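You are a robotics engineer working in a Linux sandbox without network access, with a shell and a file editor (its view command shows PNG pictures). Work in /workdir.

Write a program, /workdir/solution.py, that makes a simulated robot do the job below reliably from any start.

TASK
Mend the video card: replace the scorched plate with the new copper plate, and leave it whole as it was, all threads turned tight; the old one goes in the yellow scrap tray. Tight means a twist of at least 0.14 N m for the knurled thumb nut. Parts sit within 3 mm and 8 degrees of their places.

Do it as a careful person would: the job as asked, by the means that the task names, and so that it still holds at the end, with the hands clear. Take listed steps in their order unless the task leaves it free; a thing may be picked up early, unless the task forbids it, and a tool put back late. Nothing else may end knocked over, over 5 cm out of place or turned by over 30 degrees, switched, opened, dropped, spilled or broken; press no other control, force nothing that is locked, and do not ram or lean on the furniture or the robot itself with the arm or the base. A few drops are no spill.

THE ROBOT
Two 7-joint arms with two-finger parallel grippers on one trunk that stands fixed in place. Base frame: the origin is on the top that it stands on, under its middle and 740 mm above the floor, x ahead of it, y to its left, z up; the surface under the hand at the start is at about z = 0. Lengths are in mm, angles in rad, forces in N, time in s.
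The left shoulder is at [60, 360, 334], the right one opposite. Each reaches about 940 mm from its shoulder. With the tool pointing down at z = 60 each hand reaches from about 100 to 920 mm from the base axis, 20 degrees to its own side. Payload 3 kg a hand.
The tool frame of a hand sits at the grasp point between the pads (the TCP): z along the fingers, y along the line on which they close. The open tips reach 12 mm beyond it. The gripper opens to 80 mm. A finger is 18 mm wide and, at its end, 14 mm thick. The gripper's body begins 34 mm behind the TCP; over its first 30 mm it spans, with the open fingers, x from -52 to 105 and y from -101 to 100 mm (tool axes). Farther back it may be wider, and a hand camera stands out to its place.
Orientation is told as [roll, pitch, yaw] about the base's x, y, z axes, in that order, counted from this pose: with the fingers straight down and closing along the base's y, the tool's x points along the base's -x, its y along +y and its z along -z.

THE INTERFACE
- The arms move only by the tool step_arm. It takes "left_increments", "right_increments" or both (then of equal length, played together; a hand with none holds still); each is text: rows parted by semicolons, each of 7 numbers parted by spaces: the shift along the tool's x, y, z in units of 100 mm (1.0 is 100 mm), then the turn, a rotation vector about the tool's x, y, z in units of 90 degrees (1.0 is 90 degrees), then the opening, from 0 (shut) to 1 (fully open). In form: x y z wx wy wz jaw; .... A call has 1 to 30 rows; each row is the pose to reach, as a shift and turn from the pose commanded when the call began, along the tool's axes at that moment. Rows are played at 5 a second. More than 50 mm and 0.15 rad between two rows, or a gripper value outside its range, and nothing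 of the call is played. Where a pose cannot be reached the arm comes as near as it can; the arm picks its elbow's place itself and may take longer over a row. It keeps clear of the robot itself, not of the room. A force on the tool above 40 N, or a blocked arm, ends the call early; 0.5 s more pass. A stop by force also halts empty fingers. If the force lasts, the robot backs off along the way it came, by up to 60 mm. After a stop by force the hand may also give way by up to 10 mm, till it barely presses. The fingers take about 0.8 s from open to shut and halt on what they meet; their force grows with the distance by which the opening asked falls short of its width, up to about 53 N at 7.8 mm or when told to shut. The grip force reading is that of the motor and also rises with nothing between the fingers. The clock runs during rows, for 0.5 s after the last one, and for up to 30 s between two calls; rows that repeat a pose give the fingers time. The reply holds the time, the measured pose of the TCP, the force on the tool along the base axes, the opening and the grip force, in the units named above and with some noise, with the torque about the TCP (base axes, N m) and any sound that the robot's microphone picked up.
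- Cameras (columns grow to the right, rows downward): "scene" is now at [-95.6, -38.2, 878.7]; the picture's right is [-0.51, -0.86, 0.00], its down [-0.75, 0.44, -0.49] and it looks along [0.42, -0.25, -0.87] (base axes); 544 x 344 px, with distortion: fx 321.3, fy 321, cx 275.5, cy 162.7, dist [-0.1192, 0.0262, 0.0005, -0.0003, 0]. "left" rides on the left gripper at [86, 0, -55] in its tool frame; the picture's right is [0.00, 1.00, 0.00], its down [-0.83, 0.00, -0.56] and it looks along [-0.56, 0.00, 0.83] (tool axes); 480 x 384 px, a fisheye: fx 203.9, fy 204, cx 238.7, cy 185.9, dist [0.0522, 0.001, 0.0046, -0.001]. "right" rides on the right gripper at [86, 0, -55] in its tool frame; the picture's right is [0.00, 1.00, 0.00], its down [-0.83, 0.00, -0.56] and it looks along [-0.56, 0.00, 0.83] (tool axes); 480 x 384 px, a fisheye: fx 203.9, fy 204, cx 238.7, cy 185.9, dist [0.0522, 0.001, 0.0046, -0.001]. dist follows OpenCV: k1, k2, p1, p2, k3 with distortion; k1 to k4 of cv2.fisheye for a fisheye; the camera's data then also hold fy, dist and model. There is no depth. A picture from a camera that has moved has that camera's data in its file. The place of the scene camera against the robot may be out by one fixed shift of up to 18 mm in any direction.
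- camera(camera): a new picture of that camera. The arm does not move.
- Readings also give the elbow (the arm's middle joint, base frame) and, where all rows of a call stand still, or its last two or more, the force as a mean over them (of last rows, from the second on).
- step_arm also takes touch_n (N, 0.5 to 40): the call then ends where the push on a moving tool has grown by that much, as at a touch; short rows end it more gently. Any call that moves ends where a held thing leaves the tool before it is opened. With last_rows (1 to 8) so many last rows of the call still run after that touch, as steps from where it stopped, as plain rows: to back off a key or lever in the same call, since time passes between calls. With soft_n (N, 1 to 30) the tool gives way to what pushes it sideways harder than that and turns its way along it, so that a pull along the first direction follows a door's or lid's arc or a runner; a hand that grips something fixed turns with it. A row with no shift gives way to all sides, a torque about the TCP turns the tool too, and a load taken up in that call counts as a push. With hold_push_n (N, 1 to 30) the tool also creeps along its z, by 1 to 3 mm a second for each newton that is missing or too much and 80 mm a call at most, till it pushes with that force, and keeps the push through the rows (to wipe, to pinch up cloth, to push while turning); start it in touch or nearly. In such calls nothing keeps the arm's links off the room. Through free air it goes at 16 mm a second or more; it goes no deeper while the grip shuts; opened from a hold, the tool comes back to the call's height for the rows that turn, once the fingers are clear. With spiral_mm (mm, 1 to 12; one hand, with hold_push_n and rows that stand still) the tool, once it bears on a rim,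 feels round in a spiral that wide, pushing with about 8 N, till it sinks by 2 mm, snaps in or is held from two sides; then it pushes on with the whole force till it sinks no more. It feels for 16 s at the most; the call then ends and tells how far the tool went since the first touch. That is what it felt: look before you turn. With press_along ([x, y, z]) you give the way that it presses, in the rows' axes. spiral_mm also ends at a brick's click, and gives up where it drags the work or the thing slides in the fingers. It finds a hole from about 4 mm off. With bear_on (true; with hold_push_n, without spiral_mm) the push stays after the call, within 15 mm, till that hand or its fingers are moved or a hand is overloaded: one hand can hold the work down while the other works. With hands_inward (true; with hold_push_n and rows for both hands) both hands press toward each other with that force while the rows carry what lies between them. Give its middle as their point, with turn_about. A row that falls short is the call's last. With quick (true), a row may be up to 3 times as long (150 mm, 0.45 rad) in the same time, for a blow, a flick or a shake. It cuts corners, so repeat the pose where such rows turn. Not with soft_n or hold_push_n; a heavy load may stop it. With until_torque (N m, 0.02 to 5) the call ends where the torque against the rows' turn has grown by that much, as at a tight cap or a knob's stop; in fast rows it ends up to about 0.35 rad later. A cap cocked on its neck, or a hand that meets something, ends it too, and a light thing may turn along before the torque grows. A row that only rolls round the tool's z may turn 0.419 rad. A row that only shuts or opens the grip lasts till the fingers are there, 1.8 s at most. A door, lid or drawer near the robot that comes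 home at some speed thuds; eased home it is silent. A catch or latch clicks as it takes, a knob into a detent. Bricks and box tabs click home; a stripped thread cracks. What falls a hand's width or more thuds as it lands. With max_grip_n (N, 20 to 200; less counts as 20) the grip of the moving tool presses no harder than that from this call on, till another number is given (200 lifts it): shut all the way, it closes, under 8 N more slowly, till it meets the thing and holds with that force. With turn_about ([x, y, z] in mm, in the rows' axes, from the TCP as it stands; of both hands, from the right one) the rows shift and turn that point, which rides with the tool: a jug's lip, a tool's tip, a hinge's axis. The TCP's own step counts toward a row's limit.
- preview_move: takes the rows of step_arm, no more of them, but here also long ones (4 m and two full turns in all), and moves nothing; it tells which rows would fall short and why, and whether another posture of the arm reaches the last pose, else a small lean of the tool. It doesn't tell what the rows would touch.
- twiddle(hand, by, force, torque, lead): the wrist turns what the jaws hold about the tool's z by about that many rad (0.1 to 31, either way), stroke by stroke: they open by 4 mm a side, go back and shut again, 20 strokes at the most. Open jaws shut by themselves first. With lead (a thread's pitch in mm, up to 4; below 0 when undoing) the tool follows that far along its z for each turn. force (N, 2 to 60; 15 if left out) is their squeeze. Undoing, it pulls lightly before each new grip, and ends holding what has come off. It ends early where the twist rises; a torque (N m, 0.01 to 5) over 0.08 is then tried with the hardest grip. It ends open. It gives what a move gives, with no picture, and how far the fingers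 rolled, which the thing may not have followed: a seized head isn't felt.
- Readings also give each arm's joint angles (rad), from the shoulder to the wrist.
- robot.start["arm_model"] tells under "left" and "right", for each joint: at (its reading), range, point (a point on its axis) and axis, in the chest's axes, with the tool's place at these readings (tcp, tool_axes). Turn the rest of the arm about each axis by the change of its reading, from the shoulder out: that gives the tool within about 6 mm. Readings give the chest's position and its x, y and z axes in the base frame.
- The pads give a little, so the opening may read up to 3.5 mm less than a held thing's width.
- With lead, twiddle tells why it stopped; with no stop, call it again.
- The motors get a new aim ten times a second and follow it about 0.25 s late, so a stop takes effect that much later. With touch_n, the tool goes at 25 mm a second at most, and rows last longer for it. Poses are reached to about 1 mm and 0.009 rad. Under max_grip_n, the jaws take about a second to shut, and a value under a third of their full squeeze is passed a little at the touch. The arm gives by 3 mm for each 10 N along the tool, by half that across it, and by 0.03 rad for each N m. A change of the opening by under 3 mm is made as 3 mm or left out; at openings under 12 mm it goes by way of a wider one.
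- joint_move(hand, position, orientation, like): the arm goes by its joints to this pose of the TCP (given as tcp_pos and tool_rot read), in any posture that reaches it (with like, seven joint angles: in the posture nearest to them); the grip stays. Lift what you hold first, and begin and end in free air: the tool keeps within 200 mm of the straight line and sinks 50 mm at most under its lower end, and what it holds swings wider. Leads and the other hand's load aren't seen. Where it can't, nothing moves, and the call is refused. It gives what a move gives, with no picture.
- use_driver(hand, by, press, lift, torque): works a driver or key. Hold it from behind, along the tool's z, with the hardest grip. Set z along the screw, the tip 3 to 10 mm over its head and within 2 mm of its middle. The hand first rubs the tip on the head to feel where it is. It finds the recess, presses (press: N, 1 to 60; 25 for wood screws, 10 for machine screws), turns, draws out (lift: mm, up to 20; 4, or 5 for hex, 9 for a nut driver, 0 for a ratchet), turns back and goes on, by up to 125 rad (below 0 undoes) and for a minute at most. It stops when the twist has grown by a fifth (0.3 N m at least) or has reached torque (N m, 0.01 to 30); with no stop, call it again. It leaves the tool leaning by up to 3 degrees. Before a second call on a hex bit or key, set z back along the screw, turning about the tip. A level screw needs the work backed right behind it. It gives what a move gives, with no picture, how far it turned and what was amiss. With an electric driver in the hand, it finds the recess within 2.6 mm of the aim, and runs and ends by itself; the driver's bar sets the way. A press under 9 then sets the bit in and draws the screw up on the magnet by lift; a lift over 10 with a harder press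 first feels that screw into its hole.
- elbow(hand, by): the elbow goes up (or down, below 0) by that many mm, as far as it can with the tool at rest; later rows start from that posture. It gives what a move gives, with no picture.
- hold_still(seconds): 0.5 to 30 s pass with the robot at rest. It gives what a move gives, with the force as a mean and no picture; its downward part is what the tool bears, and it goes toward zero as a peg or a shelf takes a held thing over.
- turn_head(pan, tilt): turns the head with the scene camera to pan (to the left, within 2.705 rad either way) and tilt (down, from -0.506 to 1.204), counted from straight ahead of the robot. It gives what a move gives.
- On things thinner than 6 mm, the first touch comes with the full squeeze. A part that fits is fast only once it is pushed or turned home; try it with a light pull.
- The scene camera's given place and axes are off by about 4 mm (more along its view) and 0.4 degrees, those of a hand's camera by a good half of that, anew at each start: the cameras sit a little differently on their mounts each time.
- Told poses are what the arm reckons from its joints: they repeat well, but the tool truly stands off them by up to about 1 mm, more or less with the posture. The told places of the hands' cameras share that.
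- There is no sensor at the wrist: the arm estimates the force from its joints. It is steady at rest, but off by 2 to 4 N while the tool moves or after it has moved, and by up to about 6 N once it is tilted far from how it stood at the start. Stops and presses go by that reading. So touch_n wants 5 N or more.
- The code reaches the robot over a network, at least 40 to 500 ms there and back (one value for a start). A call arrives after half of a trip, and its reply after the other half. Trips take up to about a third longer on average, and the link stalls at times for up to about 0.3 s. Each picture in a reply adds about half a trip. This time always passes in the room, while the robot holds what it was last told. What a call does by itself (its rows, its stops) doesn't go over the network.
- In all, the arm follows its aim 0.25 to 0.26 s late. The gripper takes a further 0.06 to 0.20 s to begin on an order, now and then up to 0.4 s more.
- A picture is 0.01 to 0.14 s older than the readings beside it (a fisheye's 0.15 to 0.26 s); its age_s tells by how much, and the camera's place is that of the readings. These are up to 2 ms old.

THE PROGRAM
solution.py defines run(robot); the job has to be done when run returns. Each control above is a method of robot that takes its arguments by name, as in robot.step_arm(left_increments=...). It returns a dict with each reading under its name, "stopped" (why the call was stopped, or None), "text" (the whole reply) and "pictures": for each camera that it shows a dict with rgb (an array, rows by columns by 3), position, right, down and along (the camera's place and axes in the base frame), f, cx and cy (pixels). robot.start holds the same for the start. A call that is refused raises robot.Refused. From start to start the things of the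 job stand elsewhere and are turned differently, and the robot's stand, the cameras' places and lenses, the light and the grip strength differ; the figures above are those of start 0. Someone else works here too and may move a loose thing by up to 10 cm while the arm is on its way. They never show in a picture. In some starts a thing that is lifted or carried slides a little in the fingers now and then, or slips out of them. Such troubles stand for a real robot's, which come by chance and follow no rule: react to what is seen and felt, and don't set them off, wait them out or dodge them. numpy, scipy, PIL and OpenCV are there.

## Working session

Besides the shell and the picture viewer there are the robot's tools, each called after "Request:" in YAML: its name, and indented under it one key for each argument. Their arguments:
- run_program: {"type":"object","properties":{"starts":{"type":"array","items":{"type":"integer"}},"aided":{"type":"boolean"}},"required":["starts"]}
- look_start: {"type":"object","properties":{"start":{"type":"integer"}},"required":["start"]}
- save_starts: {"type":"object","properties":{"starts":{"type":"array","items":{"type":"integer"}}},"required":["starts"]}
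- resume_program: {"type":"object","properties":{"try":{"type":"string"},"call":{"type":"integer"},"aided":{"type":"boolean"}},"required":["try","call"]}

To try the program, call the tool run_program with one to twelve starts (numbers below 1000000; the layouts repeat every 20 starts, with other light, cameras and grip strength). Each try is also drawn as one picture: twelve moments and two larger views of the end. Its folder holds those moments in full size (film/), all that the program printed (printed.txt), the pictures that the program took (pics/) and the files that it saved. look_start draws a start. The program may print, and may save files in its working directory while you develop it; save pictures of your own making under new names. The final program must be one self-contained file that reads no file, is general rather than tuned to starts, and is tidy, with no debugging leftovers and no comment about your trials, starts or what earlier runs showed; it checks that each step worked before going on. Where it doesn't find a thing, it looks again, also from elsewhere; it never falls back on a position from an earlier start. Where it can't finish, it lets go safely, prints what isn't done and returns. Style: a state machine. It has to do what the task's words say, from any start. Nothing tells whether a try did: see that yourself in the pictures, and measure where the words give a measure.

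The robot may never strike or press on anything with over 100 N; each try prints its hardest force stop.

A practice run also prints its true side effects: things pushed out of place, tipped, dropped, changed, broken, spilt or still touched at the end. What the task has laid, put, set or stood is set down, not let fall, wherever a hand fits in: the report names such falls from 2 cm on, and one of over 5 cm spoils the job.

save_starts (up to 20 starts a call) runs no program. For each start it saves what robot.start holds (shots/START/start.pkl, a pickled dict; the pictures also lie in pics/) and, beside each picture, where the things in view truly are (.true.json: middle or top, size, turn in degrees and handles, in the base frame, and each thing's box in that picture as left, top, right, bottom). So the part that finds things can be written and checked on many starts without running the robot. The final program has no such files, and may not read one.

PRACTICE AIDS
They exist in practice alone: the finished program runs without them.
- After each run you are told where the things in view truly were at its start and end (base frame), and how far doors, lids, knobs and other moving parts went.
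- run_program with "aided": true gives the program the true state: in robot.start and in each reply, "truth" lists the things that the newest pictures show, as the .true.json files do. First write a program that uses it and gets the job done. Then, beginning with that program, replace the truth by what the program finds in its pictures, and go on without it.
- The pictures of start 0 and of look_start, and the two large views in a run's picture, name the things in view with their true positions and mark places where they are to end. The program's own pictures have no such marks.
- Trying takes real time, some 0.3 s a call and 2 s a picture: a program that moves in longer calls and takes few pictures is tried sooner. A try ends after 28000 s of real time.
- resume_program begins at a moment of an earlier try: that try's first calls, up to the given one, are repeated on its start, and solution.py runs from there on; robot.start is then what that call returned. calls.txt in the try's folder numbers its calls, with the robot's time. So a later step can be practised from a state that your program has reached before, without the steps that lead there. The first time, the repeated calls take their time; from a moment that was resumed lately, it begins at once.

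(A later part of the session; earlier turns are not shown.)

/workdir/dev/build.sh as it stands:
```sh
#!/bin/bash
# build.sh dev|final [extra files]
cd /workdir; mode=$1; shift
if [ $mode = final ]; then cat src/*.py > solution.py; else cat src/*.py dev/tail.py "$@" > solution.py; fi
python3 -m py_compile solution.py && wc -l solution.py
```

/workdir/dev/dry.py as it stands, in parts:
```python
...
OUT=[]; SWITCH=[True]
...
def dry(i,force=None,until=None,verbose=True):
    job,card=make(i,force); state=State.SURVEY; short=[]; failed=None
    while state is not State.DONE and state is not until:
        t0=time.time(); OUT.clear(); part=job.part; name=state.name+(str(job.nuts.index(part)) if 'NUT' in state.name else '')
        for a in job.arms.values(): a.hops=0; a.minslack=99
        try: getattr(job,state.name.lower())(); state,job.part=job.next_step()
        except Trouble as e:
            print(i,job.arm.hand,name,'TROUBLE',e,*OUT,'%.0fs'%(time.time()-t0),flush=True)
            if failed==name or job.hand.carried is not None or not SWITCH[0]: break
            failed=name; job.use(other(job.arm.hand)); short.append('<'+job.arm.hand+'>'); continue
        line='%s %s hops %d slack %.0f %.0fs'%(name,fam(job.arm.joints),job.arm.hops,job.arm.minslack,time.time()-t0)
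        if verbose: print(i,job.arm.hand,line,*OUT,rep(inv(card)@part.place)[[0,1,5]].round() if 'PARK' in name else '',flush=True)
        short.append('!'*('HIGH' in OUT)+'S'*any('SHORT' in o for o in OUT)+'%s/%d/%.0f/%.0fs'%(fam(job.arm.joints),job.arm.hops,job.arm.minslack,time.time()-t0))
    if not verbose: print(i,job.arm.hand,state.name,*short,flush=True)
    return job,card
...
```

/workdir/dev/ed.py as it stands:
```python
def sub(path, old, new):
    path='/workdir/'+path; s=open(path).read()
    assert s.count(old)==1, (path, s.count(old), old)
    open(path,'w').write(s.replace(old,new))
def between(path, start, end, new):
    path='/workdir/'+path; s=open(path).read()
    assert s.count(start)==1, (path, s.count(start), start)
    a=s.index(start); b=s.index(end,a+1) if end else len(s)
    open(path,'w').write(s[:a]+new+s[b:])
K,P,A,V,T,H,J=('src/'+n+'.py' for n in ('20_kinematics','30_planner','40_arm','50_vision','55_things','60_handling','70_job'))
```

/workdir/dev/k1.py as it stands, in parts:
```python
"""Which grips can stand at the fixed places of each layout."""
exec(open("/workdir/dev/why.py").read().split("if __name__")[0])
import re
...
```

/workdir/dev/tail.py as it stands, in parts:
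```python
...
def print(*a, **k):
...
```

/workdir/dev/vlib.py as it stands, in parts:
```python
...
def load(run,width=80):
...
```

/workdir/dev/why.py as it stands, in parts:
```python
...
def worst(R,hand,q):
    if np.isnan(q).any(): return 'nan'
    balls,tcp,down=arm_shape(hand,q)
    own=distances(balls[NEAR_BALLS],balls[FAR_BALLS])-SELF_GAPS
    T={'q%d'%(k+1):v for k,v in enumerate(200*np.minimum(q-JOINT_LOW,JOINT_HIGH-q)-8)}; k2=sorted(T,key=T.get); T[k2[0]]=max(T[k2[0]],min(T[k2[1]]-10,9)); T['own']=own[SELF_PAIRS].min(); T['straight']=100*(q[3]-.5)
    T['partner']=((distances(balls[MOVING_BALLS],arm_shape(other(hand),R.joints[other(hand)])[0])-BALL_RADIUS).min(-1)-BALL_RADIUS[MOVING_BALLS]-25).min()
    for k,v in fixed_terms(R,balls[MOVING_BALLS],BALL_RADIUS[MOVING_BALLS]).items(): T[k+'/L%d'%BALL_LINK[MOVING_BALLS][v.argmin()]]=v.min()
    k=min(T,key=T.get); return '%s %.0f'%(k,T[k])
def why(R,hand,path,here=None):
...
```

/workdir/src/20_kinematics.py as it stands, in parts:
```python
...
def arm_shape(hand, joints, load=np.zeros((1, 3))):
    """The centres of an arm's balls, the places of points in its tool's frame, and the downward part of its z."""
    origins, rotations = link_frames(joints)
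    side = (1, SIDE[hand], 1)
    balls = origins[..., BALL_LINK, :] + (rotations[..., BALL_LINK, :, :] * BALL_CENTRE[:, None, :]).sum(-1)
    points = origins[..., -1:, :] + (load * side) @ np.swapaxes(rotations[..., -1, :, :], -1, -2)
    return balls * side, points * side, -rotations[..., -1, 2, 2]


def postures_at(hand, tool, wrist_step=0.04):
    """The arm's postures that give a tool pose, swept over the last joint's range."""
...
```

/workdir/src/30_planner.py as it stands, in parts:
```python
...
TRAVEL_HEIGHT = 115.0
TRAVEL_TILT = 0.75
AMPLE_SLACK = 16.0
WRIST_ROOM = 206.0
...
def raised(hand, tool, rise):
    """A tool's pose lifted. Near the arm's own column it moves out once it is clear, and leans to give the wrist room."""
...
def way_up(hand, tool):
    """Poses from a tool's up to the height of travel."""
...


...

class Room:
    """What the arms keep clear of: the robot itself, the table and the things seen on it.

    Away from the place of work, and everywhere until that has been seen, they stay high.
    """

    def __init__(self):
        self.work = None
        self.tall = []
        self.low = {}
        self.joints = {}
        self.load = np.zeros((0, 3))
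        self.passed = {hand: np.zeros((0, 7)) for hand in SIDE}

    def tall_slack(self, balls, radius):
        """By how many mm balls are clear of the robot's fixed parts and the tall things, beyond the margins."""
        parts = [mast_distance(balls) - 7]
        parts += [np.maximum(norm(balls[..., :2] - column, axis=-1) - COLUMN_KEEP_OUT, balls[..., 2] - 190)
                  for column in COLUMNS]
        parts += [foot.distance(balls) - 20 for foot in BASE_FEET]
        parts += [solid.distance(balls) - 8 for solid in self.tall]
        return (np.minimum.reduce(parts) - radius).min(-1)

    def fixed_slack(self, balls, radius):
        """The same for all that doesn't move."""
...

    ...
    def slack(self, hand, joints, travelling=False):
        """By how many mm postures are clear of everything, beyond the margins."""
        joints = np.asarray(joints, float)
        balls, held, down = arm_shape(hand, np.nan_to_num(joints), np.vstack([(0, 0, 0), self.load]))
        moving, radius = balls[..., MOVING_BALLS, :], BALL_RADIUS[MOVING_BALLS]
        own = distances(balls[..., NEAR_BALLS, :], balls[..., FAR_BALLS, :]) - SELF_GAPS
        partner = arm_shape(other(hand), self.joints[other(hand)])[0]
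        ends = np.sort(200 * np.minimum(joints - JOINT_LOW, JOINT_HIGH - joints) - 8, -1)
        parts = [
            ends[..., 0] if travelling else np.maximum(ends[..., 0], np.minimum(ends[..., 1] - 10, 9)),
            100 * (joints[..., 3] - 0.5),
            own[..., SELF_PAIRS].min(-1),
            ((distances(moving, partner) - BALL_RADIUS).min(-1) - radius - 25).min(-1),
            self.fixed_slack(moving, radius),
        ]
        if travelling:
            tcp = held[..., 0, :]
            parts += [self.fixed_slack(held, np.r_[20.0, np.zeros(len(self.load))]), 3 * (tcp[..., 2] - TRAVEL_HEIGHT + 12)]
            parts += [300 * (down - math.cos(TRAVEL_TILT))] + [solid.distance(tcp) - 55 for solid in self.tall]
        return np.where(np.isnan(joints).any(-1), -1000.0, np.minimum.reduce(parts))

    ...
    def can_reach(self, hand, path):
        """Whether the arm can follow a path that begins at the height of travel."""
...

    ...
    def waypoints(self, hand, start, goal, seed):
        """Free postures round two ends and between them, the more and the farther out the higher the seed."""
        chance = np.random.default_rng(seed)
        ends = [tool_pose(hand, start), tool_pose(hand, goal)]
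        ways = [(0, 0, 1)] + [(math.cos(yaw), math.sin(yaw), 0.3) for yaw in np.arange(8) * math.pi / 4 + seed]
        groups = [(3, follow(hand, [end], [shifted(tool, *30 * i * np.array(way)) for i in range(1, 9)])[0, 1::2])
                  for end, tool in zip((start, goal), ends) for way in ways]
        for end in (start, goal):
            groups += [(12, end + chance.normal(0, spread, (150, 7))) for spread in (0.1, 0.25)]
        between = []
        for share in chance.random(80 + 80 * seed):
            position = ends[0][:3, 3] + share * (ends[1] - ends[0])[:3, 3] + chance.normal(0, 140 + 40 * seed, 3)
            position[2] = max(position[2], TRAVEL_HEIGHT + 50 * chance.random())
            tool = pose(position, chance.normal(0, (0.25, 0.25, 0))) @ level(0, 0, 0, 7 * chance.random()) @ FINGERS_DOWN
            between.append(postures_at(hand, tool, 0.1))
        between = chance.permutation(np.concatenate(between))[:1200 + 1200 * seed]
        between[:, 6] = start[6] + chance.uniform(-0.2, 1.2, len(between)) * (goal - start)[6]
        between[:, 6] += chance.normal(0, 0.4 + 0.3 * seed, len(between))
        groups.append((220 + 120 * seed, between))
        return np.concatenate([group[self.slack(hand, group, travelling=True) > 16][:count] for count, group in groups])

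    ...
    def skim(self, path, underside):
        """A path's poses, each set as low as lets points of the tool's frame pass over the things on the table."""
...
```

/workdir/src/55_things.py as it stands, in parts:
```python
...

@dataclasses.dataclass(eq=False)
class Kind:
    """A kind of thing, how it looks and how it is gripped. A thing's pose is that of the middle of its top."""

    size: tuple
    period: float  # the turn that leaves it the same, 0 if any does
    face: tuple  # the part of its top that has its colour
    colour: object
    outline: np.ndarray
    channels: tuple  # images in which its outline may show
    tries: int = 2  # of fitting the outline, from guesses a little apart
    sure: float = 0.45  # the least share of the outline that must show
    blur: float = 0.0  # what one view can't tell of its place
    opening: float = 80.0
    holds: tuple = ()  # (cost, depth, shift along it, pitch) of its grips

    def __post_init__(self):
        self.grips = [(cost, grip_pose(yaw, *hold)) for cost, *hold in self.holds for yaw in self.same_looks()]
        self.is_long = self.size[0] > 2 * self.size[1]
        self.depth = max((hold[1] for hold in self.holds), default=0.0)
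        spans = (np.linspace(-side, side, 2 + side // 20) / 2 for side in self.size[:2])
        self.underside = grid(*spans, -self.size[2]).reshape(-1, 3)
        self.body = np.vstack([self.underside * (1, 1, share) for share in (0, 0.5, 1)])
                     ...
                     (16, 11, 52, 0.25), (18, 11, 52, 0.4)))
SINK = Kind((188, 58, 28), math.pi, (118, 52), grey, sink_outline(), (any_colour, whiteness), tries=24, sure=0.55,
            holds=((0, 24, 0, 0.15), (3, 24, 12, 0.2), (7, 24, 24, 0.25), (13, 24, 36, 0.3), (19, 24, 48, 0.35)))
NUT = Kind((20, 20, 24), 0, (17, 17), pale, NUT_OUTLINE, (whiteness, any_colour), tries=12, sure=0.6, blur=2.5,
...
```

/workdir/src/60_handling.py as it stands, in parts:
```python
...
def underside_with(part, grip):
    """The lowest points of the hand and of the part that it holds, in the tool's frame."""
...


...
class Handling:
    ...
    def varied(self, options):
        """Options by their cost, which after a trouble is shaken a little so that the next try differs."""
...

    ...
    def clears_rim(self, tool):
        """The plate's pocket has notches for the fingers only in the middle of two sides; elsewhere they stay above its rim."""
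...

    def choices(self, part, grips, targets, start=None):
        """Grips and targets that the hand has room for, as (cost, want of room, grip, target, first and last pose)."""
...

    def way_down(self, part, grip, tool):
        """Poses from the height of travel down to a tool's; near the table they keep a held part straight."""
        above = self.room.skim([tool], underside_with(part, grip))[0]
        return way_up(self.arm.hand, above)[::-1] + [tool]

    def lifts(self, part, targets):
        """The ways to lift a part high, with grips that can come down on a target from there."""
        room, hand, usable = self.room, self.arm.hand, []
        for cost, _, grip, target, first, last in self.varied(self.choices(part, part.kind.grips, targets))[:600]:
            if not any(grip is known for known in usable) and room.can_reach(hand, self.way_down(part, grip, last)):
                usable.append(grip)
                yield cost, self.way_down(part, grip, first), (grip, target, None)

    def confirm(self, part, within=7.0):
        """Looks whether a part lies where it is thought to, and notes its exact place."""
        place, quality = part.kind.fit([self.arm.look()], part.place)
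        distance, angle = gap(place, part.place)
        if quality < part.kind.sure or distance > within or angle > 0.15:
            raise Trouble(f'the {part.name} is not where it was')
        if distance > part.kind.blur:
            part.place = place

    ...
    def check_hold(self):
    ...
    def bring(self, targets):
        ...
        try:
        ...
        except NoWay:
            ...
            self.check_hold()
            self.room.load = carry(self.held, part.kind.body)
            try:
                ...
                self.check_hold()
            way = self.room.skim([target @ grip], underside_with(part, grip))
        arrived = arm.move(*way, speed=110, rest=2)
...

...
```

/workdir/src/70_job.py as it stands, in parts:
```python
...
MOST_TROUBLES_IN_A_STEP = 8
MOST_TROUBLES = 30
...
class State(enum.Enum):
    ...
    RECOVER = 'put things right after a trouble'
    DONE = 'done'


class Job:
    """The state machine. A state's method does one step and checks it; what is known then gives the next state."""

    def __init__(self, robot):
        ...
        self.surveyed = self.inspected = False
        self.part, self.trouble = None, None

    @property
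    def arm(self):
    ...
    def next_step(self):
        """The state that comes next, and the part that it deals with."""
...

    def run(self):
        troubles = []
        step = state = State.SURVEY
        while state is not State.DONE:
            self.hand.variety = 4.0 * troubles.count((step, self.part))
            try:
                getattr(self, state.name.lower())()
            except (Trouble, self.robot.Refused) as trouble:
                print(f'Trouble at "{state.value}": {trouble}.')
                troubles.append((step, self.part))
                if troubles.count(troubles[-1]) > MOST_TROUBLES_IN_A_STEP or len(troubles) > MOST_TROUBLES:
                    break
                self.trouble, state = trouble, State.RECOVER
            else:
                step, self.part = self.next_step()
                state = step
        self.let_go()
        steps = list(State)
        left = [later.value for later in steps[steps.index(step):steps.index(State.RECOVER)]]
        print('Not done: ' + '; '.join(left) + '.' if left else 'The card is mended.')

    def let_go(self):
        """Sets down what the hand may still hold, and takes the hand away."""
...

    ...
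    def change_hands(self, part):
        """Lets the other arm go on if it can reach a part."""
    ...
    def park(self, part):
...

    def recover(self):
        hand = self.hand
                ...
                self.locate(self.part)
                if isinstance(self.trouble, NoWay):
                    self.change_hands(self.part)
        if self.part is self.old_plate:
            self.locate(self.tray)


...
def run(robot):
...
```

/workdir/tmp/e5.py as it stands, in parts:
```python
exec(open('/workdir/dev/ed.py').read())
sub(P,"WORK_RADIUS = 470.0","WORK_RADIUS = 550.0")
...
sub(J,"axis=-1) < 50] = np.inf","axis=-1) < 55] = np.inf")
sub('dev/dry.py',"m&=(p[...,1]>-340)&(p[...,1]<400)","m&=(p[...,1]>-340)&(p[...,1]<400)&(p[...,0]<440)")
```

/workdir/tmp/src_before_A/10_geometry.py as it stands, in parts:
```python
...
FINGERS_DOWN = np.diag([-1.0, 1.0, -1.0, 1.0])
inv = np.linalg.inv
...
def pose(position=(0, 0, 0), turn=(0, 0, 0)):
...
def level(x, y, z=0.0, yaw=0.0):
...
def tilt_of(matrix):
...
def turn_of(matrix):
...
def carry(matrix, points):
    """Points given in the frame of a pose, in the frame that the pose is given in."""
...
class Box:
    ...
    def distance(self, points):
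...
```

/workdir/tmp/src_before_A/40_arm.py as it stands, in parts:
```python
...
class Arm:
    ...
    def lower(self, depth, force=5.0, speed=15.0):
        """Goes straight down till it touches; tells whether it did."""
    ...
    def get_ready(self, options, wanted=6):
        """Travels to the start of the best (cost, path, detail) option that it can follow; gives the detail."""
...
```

```bash
cd /workdir && cat > tmp/e6.py <<'EOF'
exec(open('/workdir/dev/ed.py').read())
sub(K,'''    """The centres of an arm's balls, the places of points in its tool's frame, and the downward part of its z."""''','''    """The centres of an arm's balls, and the places of points in its tool's frame."""''')
sub(K,"return balls * side, points * side, -rotations[..., -1, 2, 2]","return balls * side, points * side")
sub(P,'''class Room:''','''@dataclasses.dataclass
class Load:
    """What a hand carries: its points in the tool's frame, the tool's pose while it is level, and how far it may lean."""

    points: np.ndarray
    upright: np.ndarray
    lean: float


NO_LOAD = Load(np.zeros((0, 3)), FINGERS_DOWN, 0.75)


class Room:''')
sub(P,"TRAVEL_TILT = 0.75\n","")
sub(P,"self.load = np.zeros((0, 3))","self.load = NO_LOAD")
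sub(P,'''    def tall_slack(self, balls, radius):''','''    @contextlib.contextmanager
    def carrying(self, kind, grip):
        self.load = Load(carry(inv(grip), kind.body), pose(turn=turn_of(grip)), kind.lean)
        try:
            yield
        finally:
            self.load = NO_LOAD

    def tall_slack(self, balls, radius):''')
sub(P,"        balls, held, down = arm_shape(hand, np.nan_to_num(joints), np.vstack([(0, 0, 0), self.load]))",
"        load = self.load\n        balls, held = arm_shape(hand, np.nan_to_num(joints), np.vstack([load.upright[2, :3], (0, 0, 0), load.points]))")
between(P,"            tcp = held[..., 0, :]","        return np.where(np.isnan(joints)",'''            up, tcp = held[..., 0, 2] - held[..., 1, 2], held[..., 1, :]
            parts += [self.fixed_slack(held[..., 1:, :], np.r_[20.0, np.zeros(len(load.points))])]
            parts += [3 * (tcp[..., 2] - TRAVEL_HEIGHT + 12), 200 * (load.lean - np.arccos(np.clip(up, -1, 1)))]
            parts += [solid.distance(tcp) - 55 for solid in self.tall]
''')
between(P,"        between = []\n","        groups.append((220",'''        between, load = [], self.load
        for share in chance.random(80 + 80 * seed):
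            position = ends[0][:3, 3] + share * (ends[1] - ends[0])[:3, 3] + chance.normal(0, 140 + 40 * seed, 3)
            position[2] = max(position[2] if load is NO_LOAD or seed else 0, TRAVEL_HEIGHT + 50 * chance.random())
            lean = chance.normal(0, (load.lean / 3, load.lean / 3, 0))
            between.append(postures_at(hand, pose(position, lean) @ level(0, 0, 0, 7 * chance.random()) @ load.upright, 0.1))
        between = chance.permutation(np.concatenate(between))[:1200 + 1200 * seed]
        if tilt_of(load.upright) < load.lean / 4:
            between[:, 6] = start[6] + chance.uniform(-0.2, 1.2, len(between)) * (goal - start)[6]
            between[:, 6] += chance.normal(0, 0.4 + 0.3 * seed, len(between))
''')
sub(T,"    opening: float = 80.0\n","    lean: float = 0.75  # how far it may lean while it is carried\n    opening: float = 80.0\n")
sub(T,"tries=24, sure=0.55,\n            holds=","tries=24, sure=0.55,\n            lean=0.35, holds=")
between(H,"    def way_down(self, part, grip, tool):","    def confirm",'''    def way_down(self, part, grip, tool):
        """Poses from the height of travel down to a tool's; near the table they keep a held part straight."""
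        above = self.room.skim([tool], underside_with(part, grip))[0]
        rise = TRAVEL_HEIGHT - above[2, 3]
        return [raised(self.arm.hand, above, rise * share) for share in (1, 0.6, 0.3) if rise > 0] + [above, tool]

    def can_come_down(self, part, grip, tool):
        with self.room.carrying(part.kind, grip):
            return self.room.can_reach(self.arm.hand, self.way_down(part, grip, tool))

    def lifts(self, part, targets):
        """The ways to lift a part high, with grips that can come down on a target from there."""
        usable = []
        for cost, _, grip, target, first, last in self.varied(self.choices(part, part.kind.grips, targets))[:600]:
            if not any(grip is known for known in usable) and self.can_come_down(part, grip, last):
                usable.append(grip)
                lead_in = way_up(self.arm.hand, first)[:0:-1]
                yield cost, lead_in + self.way_down(part, grip, first)[::-1], (grip, target, None)

''')
between(H,"            self.room.load = carry(self.held, part.kind.body)","            way = self.room.skim([target @ grip]",'''            ways = ((cost, self.way_down(part, grip, target @ grip) + way_up(arm.hand, target @ grip), target)
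                    for cost, target in targets if self.clears_rim(target @ grip))
            try:
                with self.room.carrying(part.kind, grip):
                    target = arm.get_ready(self.varied(ways))
            finally:
                self.check_hold()
''')
# work round
sub(J,'''                if isinstance(self.trouble, NoWay):
                    self.change_hands(self.part)
''','''                if isinstance(self.trouble, NoWay):
                    self.work_round(self.part)
''')
sub(J,'''    def recover(self):''','''    def work_round(self, part):
        """Where the arm has found no way with a part, it moves that to an easier place or the other arm goes on, by turns."""
        if self.step in PUTTING_STATES and self.troubles.count((self.step, part)) % 2:
            with contextlib.suppress(NoWay):
                return self.park(part)
        return self.change_hands(part)

    def recover(self):''')
between(J,"    def run(self):","    def let_go",'''    def run(self):
        state = self.step
        while state is not State.DONE:
            self.hand.variety = 4.0 * self.troubles.count((self.step, self.part))
            try:
                getattr(self, state.name.lower())()
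            except (Trouble, self.robot.Refused) as trouble:
                print(f'Trouble at "{state.value}": {trouble}.')
                self.troubles.append((self.step, self.part))
                if self.troubles.count(self.troubles[-1]) > MOST_TROUBLES_IN_A_STEP or len(self.troubles) > MOST_TROUBLES:
                    break
                self.trouble, state = trouble, State.RECOVER
            else:
                self.step, self.part = self.next_step()
                state = self.step
        self.let_go()
        steps = list(State)
        left = [later.value for later in steps[steps.index(self.step):steps.index(State.RECOVER)]]
        print('Not done: ' + '; '.join(left) + '.' if left else 'The card is mended.')

''')
sub(J,"        self.part, self.trouble = None, None\n","        self.step, self.part = State.SURVEY, None\n        self.trouble, self.troubles = None, []\n")
sub(J,'''    DONE = 'done'

''','''    DONE = 'done'


PUTTING_STATES = (State.SCRAP_OLD_PLATE, State.FIT_NEW_PLATE, State.SEAT_COOLER, State.SET_NUT)

''')
sub('dev/why.py',"balls,tcp,down=arm_shape(hand,q)","balls,tcp=arm_shape(hand,q)")
between('dev/dry.py',"        except Trouble as e:","        line='%s",'''        except Trouble as e:
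            print(i,job.arm.hand,name,part and part.name,'TROUBLE',e,*OUT,'%.0fs'%(time.time()-t0),flush=True)
            job.step=state; job.troubles.append((state,part))
            if job.troubles.count((state,part))>(2 if SWITCH[0] else 0) or job.hand.carried is not None: break
            for a in job.arms.values(): a.calibrated=True
            job.work_round(part); short.append('<'+job.arm.hand+'>'); continue
''')
EOF
python3 tmp/e6.py; export OMP_NUM_THREADS=1; (timeout 560 python3 dev/dry.py 11,6,4,0 > tmp/d1.txt 2>&1 & timeout 560 python3 dev/dry.py 18,14,9,16 > tmp/d2.txt 2>&1; wait); cut -c1-250 tmp/d1.txt tmp/d2.txt
```

```text
11 right DONE F+/16/15/1s F+/4/8/9s F+/0/8/8s F+/4/9/2s F+/0/9/1s F+/8/-8/8s F+/3/-0/2s n/6/9/3s n/2/9/2s !F+/9/4/10s !F-/15/9/3s F-/5/8/7s F-/4/4/2s F-/5/3/8s F+/10/21/6s F+/5/9/1s
6 left FIT_NEW_PLATE copper plate TROUBLE the arm found no way HIGH 0s
6 left DONE F+/15/11/1s F+/1/9/11s F+/0/9/6s F+/3/9/13s F+/0/9/1s F+/5/-8/3s F+/3/9/4s F-/10/9/4s <left> F+/3/9/4s n/4/9/3s n/3/8/2s F+/5/14/9s F+/1/12/8s F+/3/8/9s F+/1/17/8s F+/10/5/1s
4 left DONE F+/15/11/1s F+/1/9/10s F+/0/9/10s F+/3/9/13s F+/0/9/1s F+/4/9/6s F+/2/9/4s !n/14/9/10s n/3/9/3s F+/6/9/3s n/12/8/2s F+/4/14/9s F+/1/12/8s F+/2/9/9s F+/1/12/7s F+/9/10/1s
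0 right DONE F-/19/8/2s F+/12/9/4s F+/0/9/9s F+/3/9/12s F+/0/9/1s F+/4/9/7s F-/11/6/3s F-/2/7/5s F-/11/-1/3s n/9/9/2s n/4/9/4s F-/9/9/10s F+/11/15/8s F+/3/6/7s F+/2/5/1s F+/7/6/1s
18 right PARK_COOLER heat sink TROUBLE the arm found no way HIGH 22s
18 left SCRAP_OLD_PLATE scorched plate TROUBLE the arm found no way HIGH 1s
18 left SCRAP_OLD_PLATE scorched plate TROUBLE the arm found no way HIGH 6s
18 right DONE F+/20/17/2s F+/4/9/2s F+/0/9/3s F+/3/3/9s F+/0/5/5s !n/13/1/7s <left> n/7/4/2s <left> <right> !n/11/9/8s n/6/9/2s F-/14/4/2s !F-/17/8/10s F-/2/9/8s F+/12/18/7s F+/4/8/6s F+/1/7/1s F+/8/7/1s
14 right DONE F+/18/15/1s F+/4/8/9s F+/0/8/9s F+/4/9/2s F+/0/9/1s F+/4/1/9s F+/4/-0/3s n/6/9/3s n/2/9/3s !F+/9/4/9s F+/5/1/1s F+/3/5/8s F+/1/6/1s F+/3/7/8s F+/6/21/6s F+/5/9/1s
9 left DONE F+/15/11/1s F+/1/9/11s F+/0/8/7s F+/3/9/14s F+/0/9/1s F+/4/6/5s F+/3/9/5s F-/10/9/4s n/23/1/10s n/7/8/3s n/2/7/3s n/4/9/7s F+/3/9/8s n/3/9/8s F+/3/9/7s F+/8/10/1s
16 right UNDO_NUT1 second nut TROUBLE the arm found no way 3s
16 left DONE F+/14/16/1s n/3/12/4s n/0/14/11s <left> n/7/18/6s n/0/13/0s n/1/7/3s n/2/10/2s n/3/9/7s n/6/6/3s n/2/10/1s n/2/7/1s n/2/14/2s n/1/17/1s n/3/19/1s n/1/20/1s n/5/33/0s
```

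```bash
cd /workdir && dev/build.sh dev
```

```text
2003 solution.py
```

Request:
run_program:
  starts: [51,53,54,57,58,44,46,40,41,56,45,59]
  aided: true

```text
start 51: the program ran to its end; ended at 1464 s after 606 calls; force stops 0; side effects: none; picture: runs/029_start51/film.png
truly, at the start (base frame, mm): copper plate middle [142.0, -541.0, 16.0], turned -72.0 degrees; wide heat sink middle [245.0, -380.0, 30.0], turned -90.0 degrees; card fan middle [245.0, -347.0, 42.0], turned -90.0 degrees; card fan middle [245.0, -413.0, 42.0], turned -90.0 degrees; fan shroud middle [245.0, -380.0, 37.0], turned -90.0 degrees; knurled thumb nut middle [245.0, -294.0, 64.0], turned -90.0 degrees; knurled thumb nut middle [245.0, -466.0, 64.0], turned -90.0 degrees; yellow scrap tray top [366.0, -668.0, 4.0], turned 90.0 degrees; video card leaflet middle [530.0, -334.0, 133.0], turned -79.0 degrees; yellow scrap tray middle [366.0, -668.0, 12.0], turned -90.0 degrees; white keycap middle [339.0, 92.0, 6.0], turned -83.0 degrees; plate holder middle [154.0, -578.0, 7.0], turned -72.0 degrees; yellow keycap middle [341.0, 141.0, 6.0], turned -84.0 degrees; red keycap middle [285.0, 89.0, 6.0], turned -94.0 degrees; keypad leaflet middle [559.0, 320.0, 133.0], turned -90.0 degrees
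truly, at the end (base frame, mm): wide heat sink middle [245.0, -380.0, 30.0], turned -90.0 degrees; card fan middle [245.0, -346.0, 42.0], turned -90.0 degrees; card fan middle [245.0, -413.0, 42.0], turned -90.0 degrees; fan shroud middle [244.0, -379.0, 37.0], turned -90.0 degrees; knurled thumb nut middle [245.0, -294.0, 64.0], turned -89.0 degrees; knurled thumb nut middle [245.0, -466.0, 64.0], turned 87.0 degrees; scorched plate middle [363.0, -666.0, 7.0], turned -90.0 degrees; yellow scrap tray top [366.0, -668.0, 4.0], turned 90.0 degrees
The second nut is tight with 0.25 N m.
The first nut is tight with 0.23 N m.
The card is mended.
end t1464 calls 606

start 53: the program ran to its end; ended at 1413 s after 602 calls; force stops 0; side effects: none; picture: runs/029_start53/film.png
truly, at the start (base frame, mm): copper plate middle [145.0, -585.0, 16.0], turned -118.0 degrees; wide heat sink middle [245.0, -380.0, 30.0], turned -90.0 degrees; card fan middle [245.0, -347.0, 42.0], turned -90.0 degrees; card fan middle [245.0, -413.0, 42.0], turned -90.0 degrees; fan shroud middle [245.0, -380.0, 37.0], turned -90.0 degrees; knurled thumb nut middle [245.0, -294.0, 64.0], turned -90.0 degrees; knurled thumb nut middle [245.0, -466.0, 64.0], turned -90.0 degrees; yellow scrap tray top [366.0, -668.0, 4.0], turned 90.0 degrees; video card leaflet middle [442.0, -350.0, 133.0], turned -76.0 degrees; yellow scrap tray middle [366.0, -668.0, 12.0], turned -90.0 degrees; plate holder middle [127.0, -620.0, 7.0], turned -118.0 degrees; white keycap middle [339.0, 92.0, 6.0], turned -83.0 degrees
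truly, at the end (base frame, mm): wide heat sink middle [245.0, -380.0, 30.0], turned -91.0 degrees; card fan middle [246.0, -347.0, 42.0], turned -91.0 degrees; card fan middle [245.0, -413.0, 42.0], turned -91.0 degrees; fan shroud middle [245.0, -381.0, 37.0], turned -91.0 degrees; knurled thumb nut middle [245.0, -294.0, 64.0], turned -94.0 degrees; knurled thumb nut middle [245.0, -466.0, 64.0], turned -156.0 degrees; scorched plate middle [368.0, -669.0, 7.0], turned -179.0 degrees; yellow scrap tray top [366.0, -668.0, 4.0], turned 90.0 degrees
Trouble at "turn the thumb nuts tight": the second nut is not where it was.
The second nut is tight with 0.22 N m.
The first nut is tight with 0.20 N m.
The card is mended.
end t1413 calls 602

start 54: the program ran to its end; ended at 1378 s after 587 calls; force stops 0; side effects: none; picture: runs/029_start54/film.png
truly, at the start (base frame, mm): copper plate middle [145.0, -593.0, 16.0], turned -66.0 degrees; wide heat sink middle [245.0, -380.0, 30.0], turned -90.0 degrees; card fan middle [245.0, -347.0, 42.0], turned -90.0 degrees; card fan middle [245.0, -413.0, 42.0], turned -90.0 degrees; fan shroud middle [245.0, -380.0, 37.0], turned -90.0 degrees; knurled thumb nut middle [245.0, -294.0, 64.0], turned -90.0 degrees; knurled thumb nut middle [245.0, -466.0, 64.0], turned -90.0 degrees; yellow scrap tray top [366.0, -668.0, 4.0], turned 90.0 degrees; plate holder middle [161.0, -629.0, 7.0], turned -66.0 degrees; video card leaflet middle [528.0, -292.0, 133.0], turned -73.0 degrees; white keycap middle [339.0, 92.0, 6.0], turned -83.0 degrees; yellow scrap tray middle [366.0, -668.0, 12.0], turned -90.0 degrees; yellow keycap middle [341.0, 141.0, 6.0], turned -84.0 degrees; red keycap middle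 [285.0, 89.0, 6.0], turned -94.0 degrees
truly, at the end (base frame, mm): wide heat sink middle [246.0, -379.0, 30.0], turned -90.0 degrees; card fan middle [246.0, -346.0, 42.0], turned -90.0 degrees; card fan middle [246.0, -412.0, 42.0], turned -90.0 degrees; fan shroud middle [246.0, -380.0, 37.0], turned -90.0 degrees; knurled thumb nut middle [245.0, -294.0, 64.0], turned -172.0 degrees; knurled thumb nut middle [245.0, -466.0, 64.0], turned 4.0 degrees; scorched plate middle [364.0, -667.0, 7.0], turned -90.0 degrees; yellow scrap tray top [366.0, -668.0, 4.0], turned 90.0 degrees
The second nut is tight with 0.22 N m.
The first nut is tight with 0.25 N m.
The card is mended.
end t1378 calls 587

start 57: the program ran to its end; ended at 1302 s after 606 calls; force stops 0; side effects: none; picture: runs/029_start57/film.png
truly, at the start (base frame, mm): copper plate middle [117.0, -570.0, 16.0], turned -70.0 degrees; wide heat sink middle [245.0, -380.0, 30.0], turned -90.0 degrees; card fan middle [245.0, -347.0, 42.0], turned -90.0 degrees; card fan middle [245.0, -413.0, 42.0], turned -90.0 degrees; fan shroud middle [245.0, -380.0, 37.0], turned -90.0 degrees; knurled thumb nut middle [245.0, -294.0, 64.0], turned -90.0 degrees; knurled thumb nut middle [245.0, -466.0, 64.0], turned -90.0 degrees; yellow scrap tray top [366.0, -668.0, 4.0], turned 90.0 degrees; plate holder middle [130.0, -607.0, 7.0], turned -70.0 degrees; video card leaflet middle [476.0, -349.0, 133.0], turned -101.0 degrees; yellow scrap tray middle [366.0, -668.0, 12.0], turned -90.0 degrees; white keycap middle [339.0, 92.0, 6.0], turned -83.0 degrees
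truly, at the end (base frame, mm): wide heat sink middle [244.0, -380.0, 30.0], turned -90.0 degrees; card fan middle [245.0, -347.0, 42.0], turned -90.0 degrees; card fan middle [244.0, -412.0, 42.0], turned -90.0 degrees; fan shroud middle [245.0, -380.0, 37.0], turned -90.0 degrees; knurled thumb nut middle [245.0, -294.0, 64.0], turned -22.0 degrees; knurled thumb nut middle [245.0, -466.0, 64.0], turned -152.0 degrees; scorched plate middle [370.0, -667.0, 7.0], turned 135.0 degrees; yellow scrap tray top [366.0, -668.0, 4.0], turned 90.0 degrees
Trouble at "put the heat sink and the shroud back": the shroud does not go into its place.
The second nut is tight with 0.31 N m.
The first nut is tight with 0.34 N m.
The card is mended.
end t1302 calls 606

start 58: the program ran to its end; ended at 858 s after 332 calls; force stops 0; side effects: none; picture: runs/029_start58/film.png
truly, at the start (base frame, mm): copper plate middle [179.0, -531.0, 16.0], turned -99.0 degrees; wide heat sink middle [245.0, -330.0, 30.0], turned -90.0 degrees; card fan middle [245.0, -297.0, 42.0], turned -90.0 degrees; card fan middle [245.0, -363.0, 42.0], turned -90.0 degrees; fan shroud middle [245.0, -330.0, 37.0], turned -90.0 degrees; knurled thumb nut middle [245.0, -244.0, 64.0], turned -90.0 degrees; knurled thumb nut middle [245.0, -416.0, 64.0], turned -90.0 degrees; yellow scrap tray top [366.0, -618.0, 4.0], turned 90.0 degrees; video card leaflet middle [457.0, -316.0, 133.0], turned -77.0 degrees; yellow scrap tray middle [366.0, -618.0, 12.0], turned -90.0 degrees; white keycap middle [339.0, 142.0, 6.0], turned -83.0 degrees; yellow keycap middle [341.0, 191.0, 6.0], turned -84.0 degrees; red keycap middle [285.0, 139.0, 6.0], turned -94.0 degrees; orange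 keycap middle [287.0, 192.0, 6.0], turned -4.0 degrees; plate holder middle [173.0, -570.0, 7.0], turned -99.0 degrees; teal keycap middle [339.0, 244.0, 6.0], turned -77.0 degrees
truly, at the end (base frame, mm): copper plate middle [179.0, -531.0, 16.0], turned -99.0 degrees; wide heat sink middle [246.0, -330.0, 30.0], turned -90.0 degrees; card fan middle [245.0, -297.0, 42.0], turned -90.0 degrees; card fan middle [246.0, -363.0, 42.0], turned -90.0 degrees; fan shroud middle [33.0, -627.0, 15.0], turned 90.0 degrees; knurled thumb nut middle [202.0, -149.0, 12.0], turned -5.0 degrees; knurled thumb nut middle [271.0, -528.0, 12.0], turned 22.0 degrees; yellow scrap tray top [366.0, -618.0, 4.0], turned 90.0 degrees
Trouble at "take the shroud and the heat sink off": the arm found no way.
Trouble at "take the shroud and the heat sink off": the arm found no way.
Trouble at "take the shroud and the heat sink off": the arm found no way.
Trouble at "take the shroud and the heat sink off": the arm found no way.
Trouble at "take the shroud and the heat sink off": the arm found no way.
Not done: take the shroud and the heat sink off; put the scorched plate in the tray; fit the copper plate; put the heat sink and the shroud back; put the thumb nuts back; turn the thumb nuts tight; check the card.
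end t858 calls 332

start 44: the program ran to its end; ended at 999 s after 420 calls; force stops 0; side effects: none; picture: runs/029_start44/film.png
truly, at the start (base frame, mm): copper plate middle [104.0, 174.0, 16.0], turned -163.0 degrees; wide heat sink middle [258.0, 194.0, 30.0], turned -135.0 degrees; card fan middle [281.0, 218.0, 42.0], turned -135.0 degrees; card fan middle [235.0, 171.0, 42.0], turned -135.0 degrees; fan shroud middle [258.0, 194.0, 37.0], turned -135.0 degrees; knurled thumb nut middle [319.0, 255.0, 64.0], turned -135.0 degrees; knurled thumb nut middle [197.0, 134.0, 64.0], turned -135.0 degrees; yellow scrap tray top [140.0, -95.0, 4.0], turned 45.0 degrees; video card leaflet middle [454.0, 43.0, 133.0], turned -154.0 degrees; green keycap middle [584.0, 533.0, 6.0], turned -49.0 degrees; red keycap middle [618.0, 498.0, 6.0], turned -139.0 degrees; purple keycap middle [621.0, 574.0, 6.0], turned -135.0 degrees; orange keycap middle [657.0, 534.0, 6.0], turned -49.0 degrees; black keycap middle [659.0, 606.0, 6.0], turned -140.0 degrees; white keycap middle [659.0, 462.0, 6.0], turned -128.0 degrees; blue keycap middle [694.0, 571.0, 6.0], turned -137.0 degrees
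truly, at the end (base frame, mm): wide heat sink middle [257.0, 195.0, 30.0], turned -135.0 degrees; card fan middle [281.0, 218.0, 42.0], turned -135.0 degrees; card fan middle [234.0, 171.0, 42.0], turned -135.0 degrees; fan shroud middle [257.0, 195.0, 37.0], turned -135.0 degrees; knurled thumb nut middle [319.0, 255.0, 64.0], turned -111.0 degrees; knurled thumb nut middle [197.0, 134.0, 64.0], turned 76.0 degrees; scorched plate middle [139.0, -93.0, 7.0], turned 0.0 degrees; yellow scrap tray top [140.0, -95.0, 4.0], turned 45.0 degrees
The second nut is tight with 0.21 N m.
The first nut is tight with 0.40 N m.
The card is mended.
end t999 calls 420

start 46: the simulator could not run this start; take another

start 40: the program ran to its end; ended at 1164 s after 527 calls; force stops 1, the hardest at 40 N; side effects: none; picture: runs/029_start40/film.png
truly, at the start (base frame, mm): copper plate middle [193.0, -496.0, 16.0], turned -67.0 degrees; wide heat sink middle [245.0, -280.0, 30.0], turned -90.0 degrees; card fan middle [245.0, -247.0, 42.0], turned -90.0 degrees; card fan middle [245.0, -313.0, 42.0], turned -90.0 degrees; fan shroud middle [245.0, -280.0, 37.0], turned -90.0 degrees; knurled thumb nut middle [245.0, -194.0, 64.0], turned -90.0 degrees; knurled thumb nut middle [245.0, -366.0, 64.0], turned -90.0 degrees; yellow scrap tray top [366.0, -568.0, 4.0], turned 90.0 degrees; video card leaflet middle [575.0, -270.0, 133.0], turned -100.0 degrees; yellow scrap tray middle [366.0, -568.0, 12.0], turned -90.0 degrees; plate holder middle [209.0, -532.0, 7.0], turned -67.0 degrees; white keycap middle [339.0, 192.0, 6.0], turned -83.0 degrees
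truly, at the end (base frame, mm): wide heat sink middle [244.0, -280.0, 30.0], turned -90.0 degrees; card fan middle [245.0, -247.0, 42.0], turned -90.0 degrees; card fan middle [244.0, -313.0, 42.0], turned -90.0 degrees; fan shroud middle [245.0, -280.0, 37.0], turned -90.0 degrees; knurled thumb nut middle [245.0, -194.0, 64.0], turned -38.0 degrees; knurled thumb nut middle [245.0, -366.0, 64.0], turned 157.0 degrees; scorched plate middle [364.0, -566.0, 7.0], turned -90.0 degrees; yellow scrap tray top [366.0, -568.0, 4.0], turned 90.0 degrees
Trouble at "fit the copper plate": the copper plate slid in the fingers.
The second nut is tight with 0.28 N m.
The first nut is tight with 0.24 N m.
The card is mended.
end t1164 calls 527

start 41: the program ran to its end; ended at 1239 s after 496 calls; force stops 1, the hardest at 40 N; side effects: none; picture: runs/029_start41/film.png
truly, at the start (base frame, mm): copper plate middle [211.0, -490.0, 16.0], turned -105.0 degrees; wide heat sink middle [245.0, -280.0, 30.0], turned -90.0 degrees; card fan middle [245.0, -247.0, 42.0], turned -90.0 degrees; card fan middle [245.0, -313.0, 42.0], turned -90.0 degrees; fan shroud middle [245.0, -280.0, 37.0], turned -90.0 degrees; knurled thumb nut middle [245.0, -194.0, 64.0], turned -90.0 degrees; knurled thumb nut middle [245.0, -366.0, 64.0], turned -90.0 degrees; yellow scrap tray top [366.0, -568.0, 4.0], turned 90.0 degrees; video card leaflet middle [540.0, -227.0, 133.0], turned -98.0 degrees; yellow scrap tray middle [366.0, -568.0, 12.0], turned -90.0 degrees; plate holder middle [201.0, -527.0, 7.0], turned -105.0 degrees; white keycap middle [339.0, 192.0, 6.0], turned -83.0 degrees; yellow keycap middle [341.0, 241.0, 6.0], turned -84.0 degrees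; red keycap middle [285.0, 189.0, 6.0], turned -94.0 degrees
truly, at the end (base frame, mm): wide heat sink middle [244.0, -280.0, 30.0], turned -90.0 degrees; card fan middle [245.0, -247.0, 42.0], turned -90.0 degrees; card fan middle [244.0, -313.0, 42.0], turned -90.0 degrees; fan shroud middle [244.0, -280.0, 37.0], turned -90.0 degrees; knurled thumb nut middle [245.0, -194.0, 64.0], turned -171.0 degrees; knurled thumb nut middle [245.0, -366.0, 64.0], turned 123.0 degrees; scorched plate middle [363.0, -568.0, 7.0], turned -90.0 degrees; yellow scrap tray top [366.0, -568.0, 4.0], turned 90.0 degrees
The second nut is tight with 0.28 N m.
The first nut is tight with 0.36 N m.
The card is mended.
end t1239 calls 496

start 56: the program ran to its end; ended at 1357 s after 740 calls; force stops 1, the hardest at 40 N; side effects: none; picture: runs/029_start56/film.png
truly, at the start (base frame, mm): copper plate middle [278.0, 55.0, 16.0], turned 20.0 degrees; wide heat sink middle [95.0, -124.0, 30.0], turned 45.0 degrees; card fan middle [72.0, -147.0, 42.0], turned 45.0 degrees; card fan middle [119.0, -100.0, 42.0], turned 45.0 degrees; fan shroud middle [95.0, -124.0, 37.0], turned 45.0 degrees; knurled thumb nut middle [35.0, -185.0, 64.0], turned 45.0 degrees; knurled thumb nut middle [156.0, -63.0, 64.0], turned 45.0 degrees; yellow scrap tray top [214.0, 166.0, 4.0], turned -135.0 degrees
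truly, at the end (base frame, mm): wide heat sink middle [96.0, -124.0, 30.0], turned 45.0 degrees; card fan middle [73.0, -147.0, 42.0], turned 45.0 degrees; card fan middle [119.0, -100.0, 42.0], turned 45.0 degrees; fan shroud middle [97.0, -124.0, 37.0], turned 45.0 degrees; knurled thumb nut middle [35.0, -185.0, 64.0], turned -22.0 degrees; knurled thumb nut middle [156.0, -63.0, 64.0], turned -94.0 degrees; scorched plate middle [216.0, 166.0, 7.0], turned 45.0 degrees; yellow scrap tray top [214.0, 166.0, 4.0], turned -135.0 degrees
Trouble at "undo the thumb nuts": the arm found no way.
The second nut is tight with 0.26 N m.
The first nut is tight with 0.53 N m.
The card is mended.
end t1357 calls 740

start 45: the program ran to its end; ended at 919 s after 434 calls; force stops 3, the hardest at 54 N; side effects: none; picture: runs/029_start45/film.png
truly, at the start (base frame, mm): copper plate middle [92.0, -108.0, 16.0], turned -87.0 degrees; wide heat sink middle [195.0, 70.0, 30.0], turned -90.0 degrees; card fan middle [195.0, 103.0, 42.0], turned -90.0 degrees; card fan middle [195.0, 37.0, 42.0], turned -90.0 degrees; fan shroud middle [195.0, 70.0, 37.0], turned -90.0 degrees; knurled thumb nut middle [195.0, 156.0, 64.0], turned -90.0 degrees; knurled thumb nut middle [195.0, -16.0, 64.0], turned -90.0 degrees; yellow scrap tray top [316.0, -218.0, 4.0], turned 90.0 degrees; video card leaflet middle [548.0, 99.0, 133.0], turned -81.0 degrees; yellow scrap tray middle [316.0, -218.0, 12.0], turned -90.0 degrees
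truly, at the end (base frame, mm): wide heat sink middle [194.0, 70.0, 30.0], turned -90.0 degrees; card fan middle [194.0, 103.0, 42.0], turned -90.0 degrees; card fan middle [194.0, 38.0, 42.0], turned -90.0 degrees; fan shroud middle [194.0, 70.0, 37.0], turned -90.0 degrees; knurled thumb nut middle [195.0, 156.0, 64.0], turned 154.0 degrees; knurled thumb nut middle [195.0, -16.0, 64.0], turned -142.0 degrees; scorched plate middle [316.0, -218.0, 7.0], turned -90.0 degrees; yellow scrap tray top [316.0, -218.0, 4.0], turned 90.0 degrees; shortcut keypad middle [195.0, 770.0, 15.0], turned -90.0 degrees
The second nut is tight with 0.33 N m.
The first nut is tight with 0.23 N m.
The card is mended.
end t919 calls 434

start 59: the program ran to its end; ended at 576 s after 260 calls; force stops 0; side effects: none; picture: runs/029_start59/film.png
truly, at the start (base frame, mm): copper plate middle [113.0, -136.0, 16.0], turned -91.0 degrees; wide heat sink middle [195.0, -30.0, 30.0], turned -90.0 degrees; card fan middle [195.0, 3.0, 42.0], turned -90.0 degrees; card fan middle [195.0, -63.0, 42.0], turned -90.0 degrees; fan shroud middle [195.0, -30.0, 37.0], turned -90.0 degrees; knurled thumb nut middle [195.0, 56.0, 64.0], turned -90.0 degrees; knurled thumb nut middle [195.0, -116.0, 64.0], turned -90.0 degrees; yellow scrap tray top [316.0, -318.0, 4.0], turned 90.0 degrees; video card leaflet middle [551.0, -3.0, 133.0], turned -96.0 degrees; yellow scrap tray middle [316.0, -318.0, 12.0], turned -90.0 degrees
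truly, at the end (base frame, mm): copper plate middle [113.0, -136.0, 16.0], turned -91.0 degrees; wide heat sink middle [195.0, -30.0, 30.0], turned -90.0 degrees; card fan middle [195.0, 3.0, 42.0], turned -90.0 degrees; card fan middle [196.0, -63.0, 42.0], turned -90.0 degrees; fan shroud middle [195.0, -30.0, 37.0], turned -90.0 degrees; knurled thumb nut middle [195.0, 56.0, 64.0], turned -90.0 degrees; knurled thumb nut middle [257.0, -163.0, 9.0], turned 70.0 degrees; yellow scrap tray top [316.0, -318.0, 4.0], turned 90.0 degrees; shortcut keypad middle [195.0, 670.0, 15.0], turned -90.0 degrees
Trouble at "take the thumb nuts off": the first nut slipped out of the fingers.
Trouble at "put things right after a trouble": the first nut is not to be seen.
Trouble at "put things right after a trouble": the first nut is not to be seen.
Trouble at "put things right after a trouble": the first nut is not to be seen.
Trouble at "put things right after a trouble": the first nut is not to be seen.
Not done: take the thumb nuts off; take the shroud and the heat sink off; put the scorched plate in the tray; fit the copper plate; put the heat sink and the shroud back; put the thumb nuts back; turn the thumb nuts tight; check the card.
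end t576 calls 260
```

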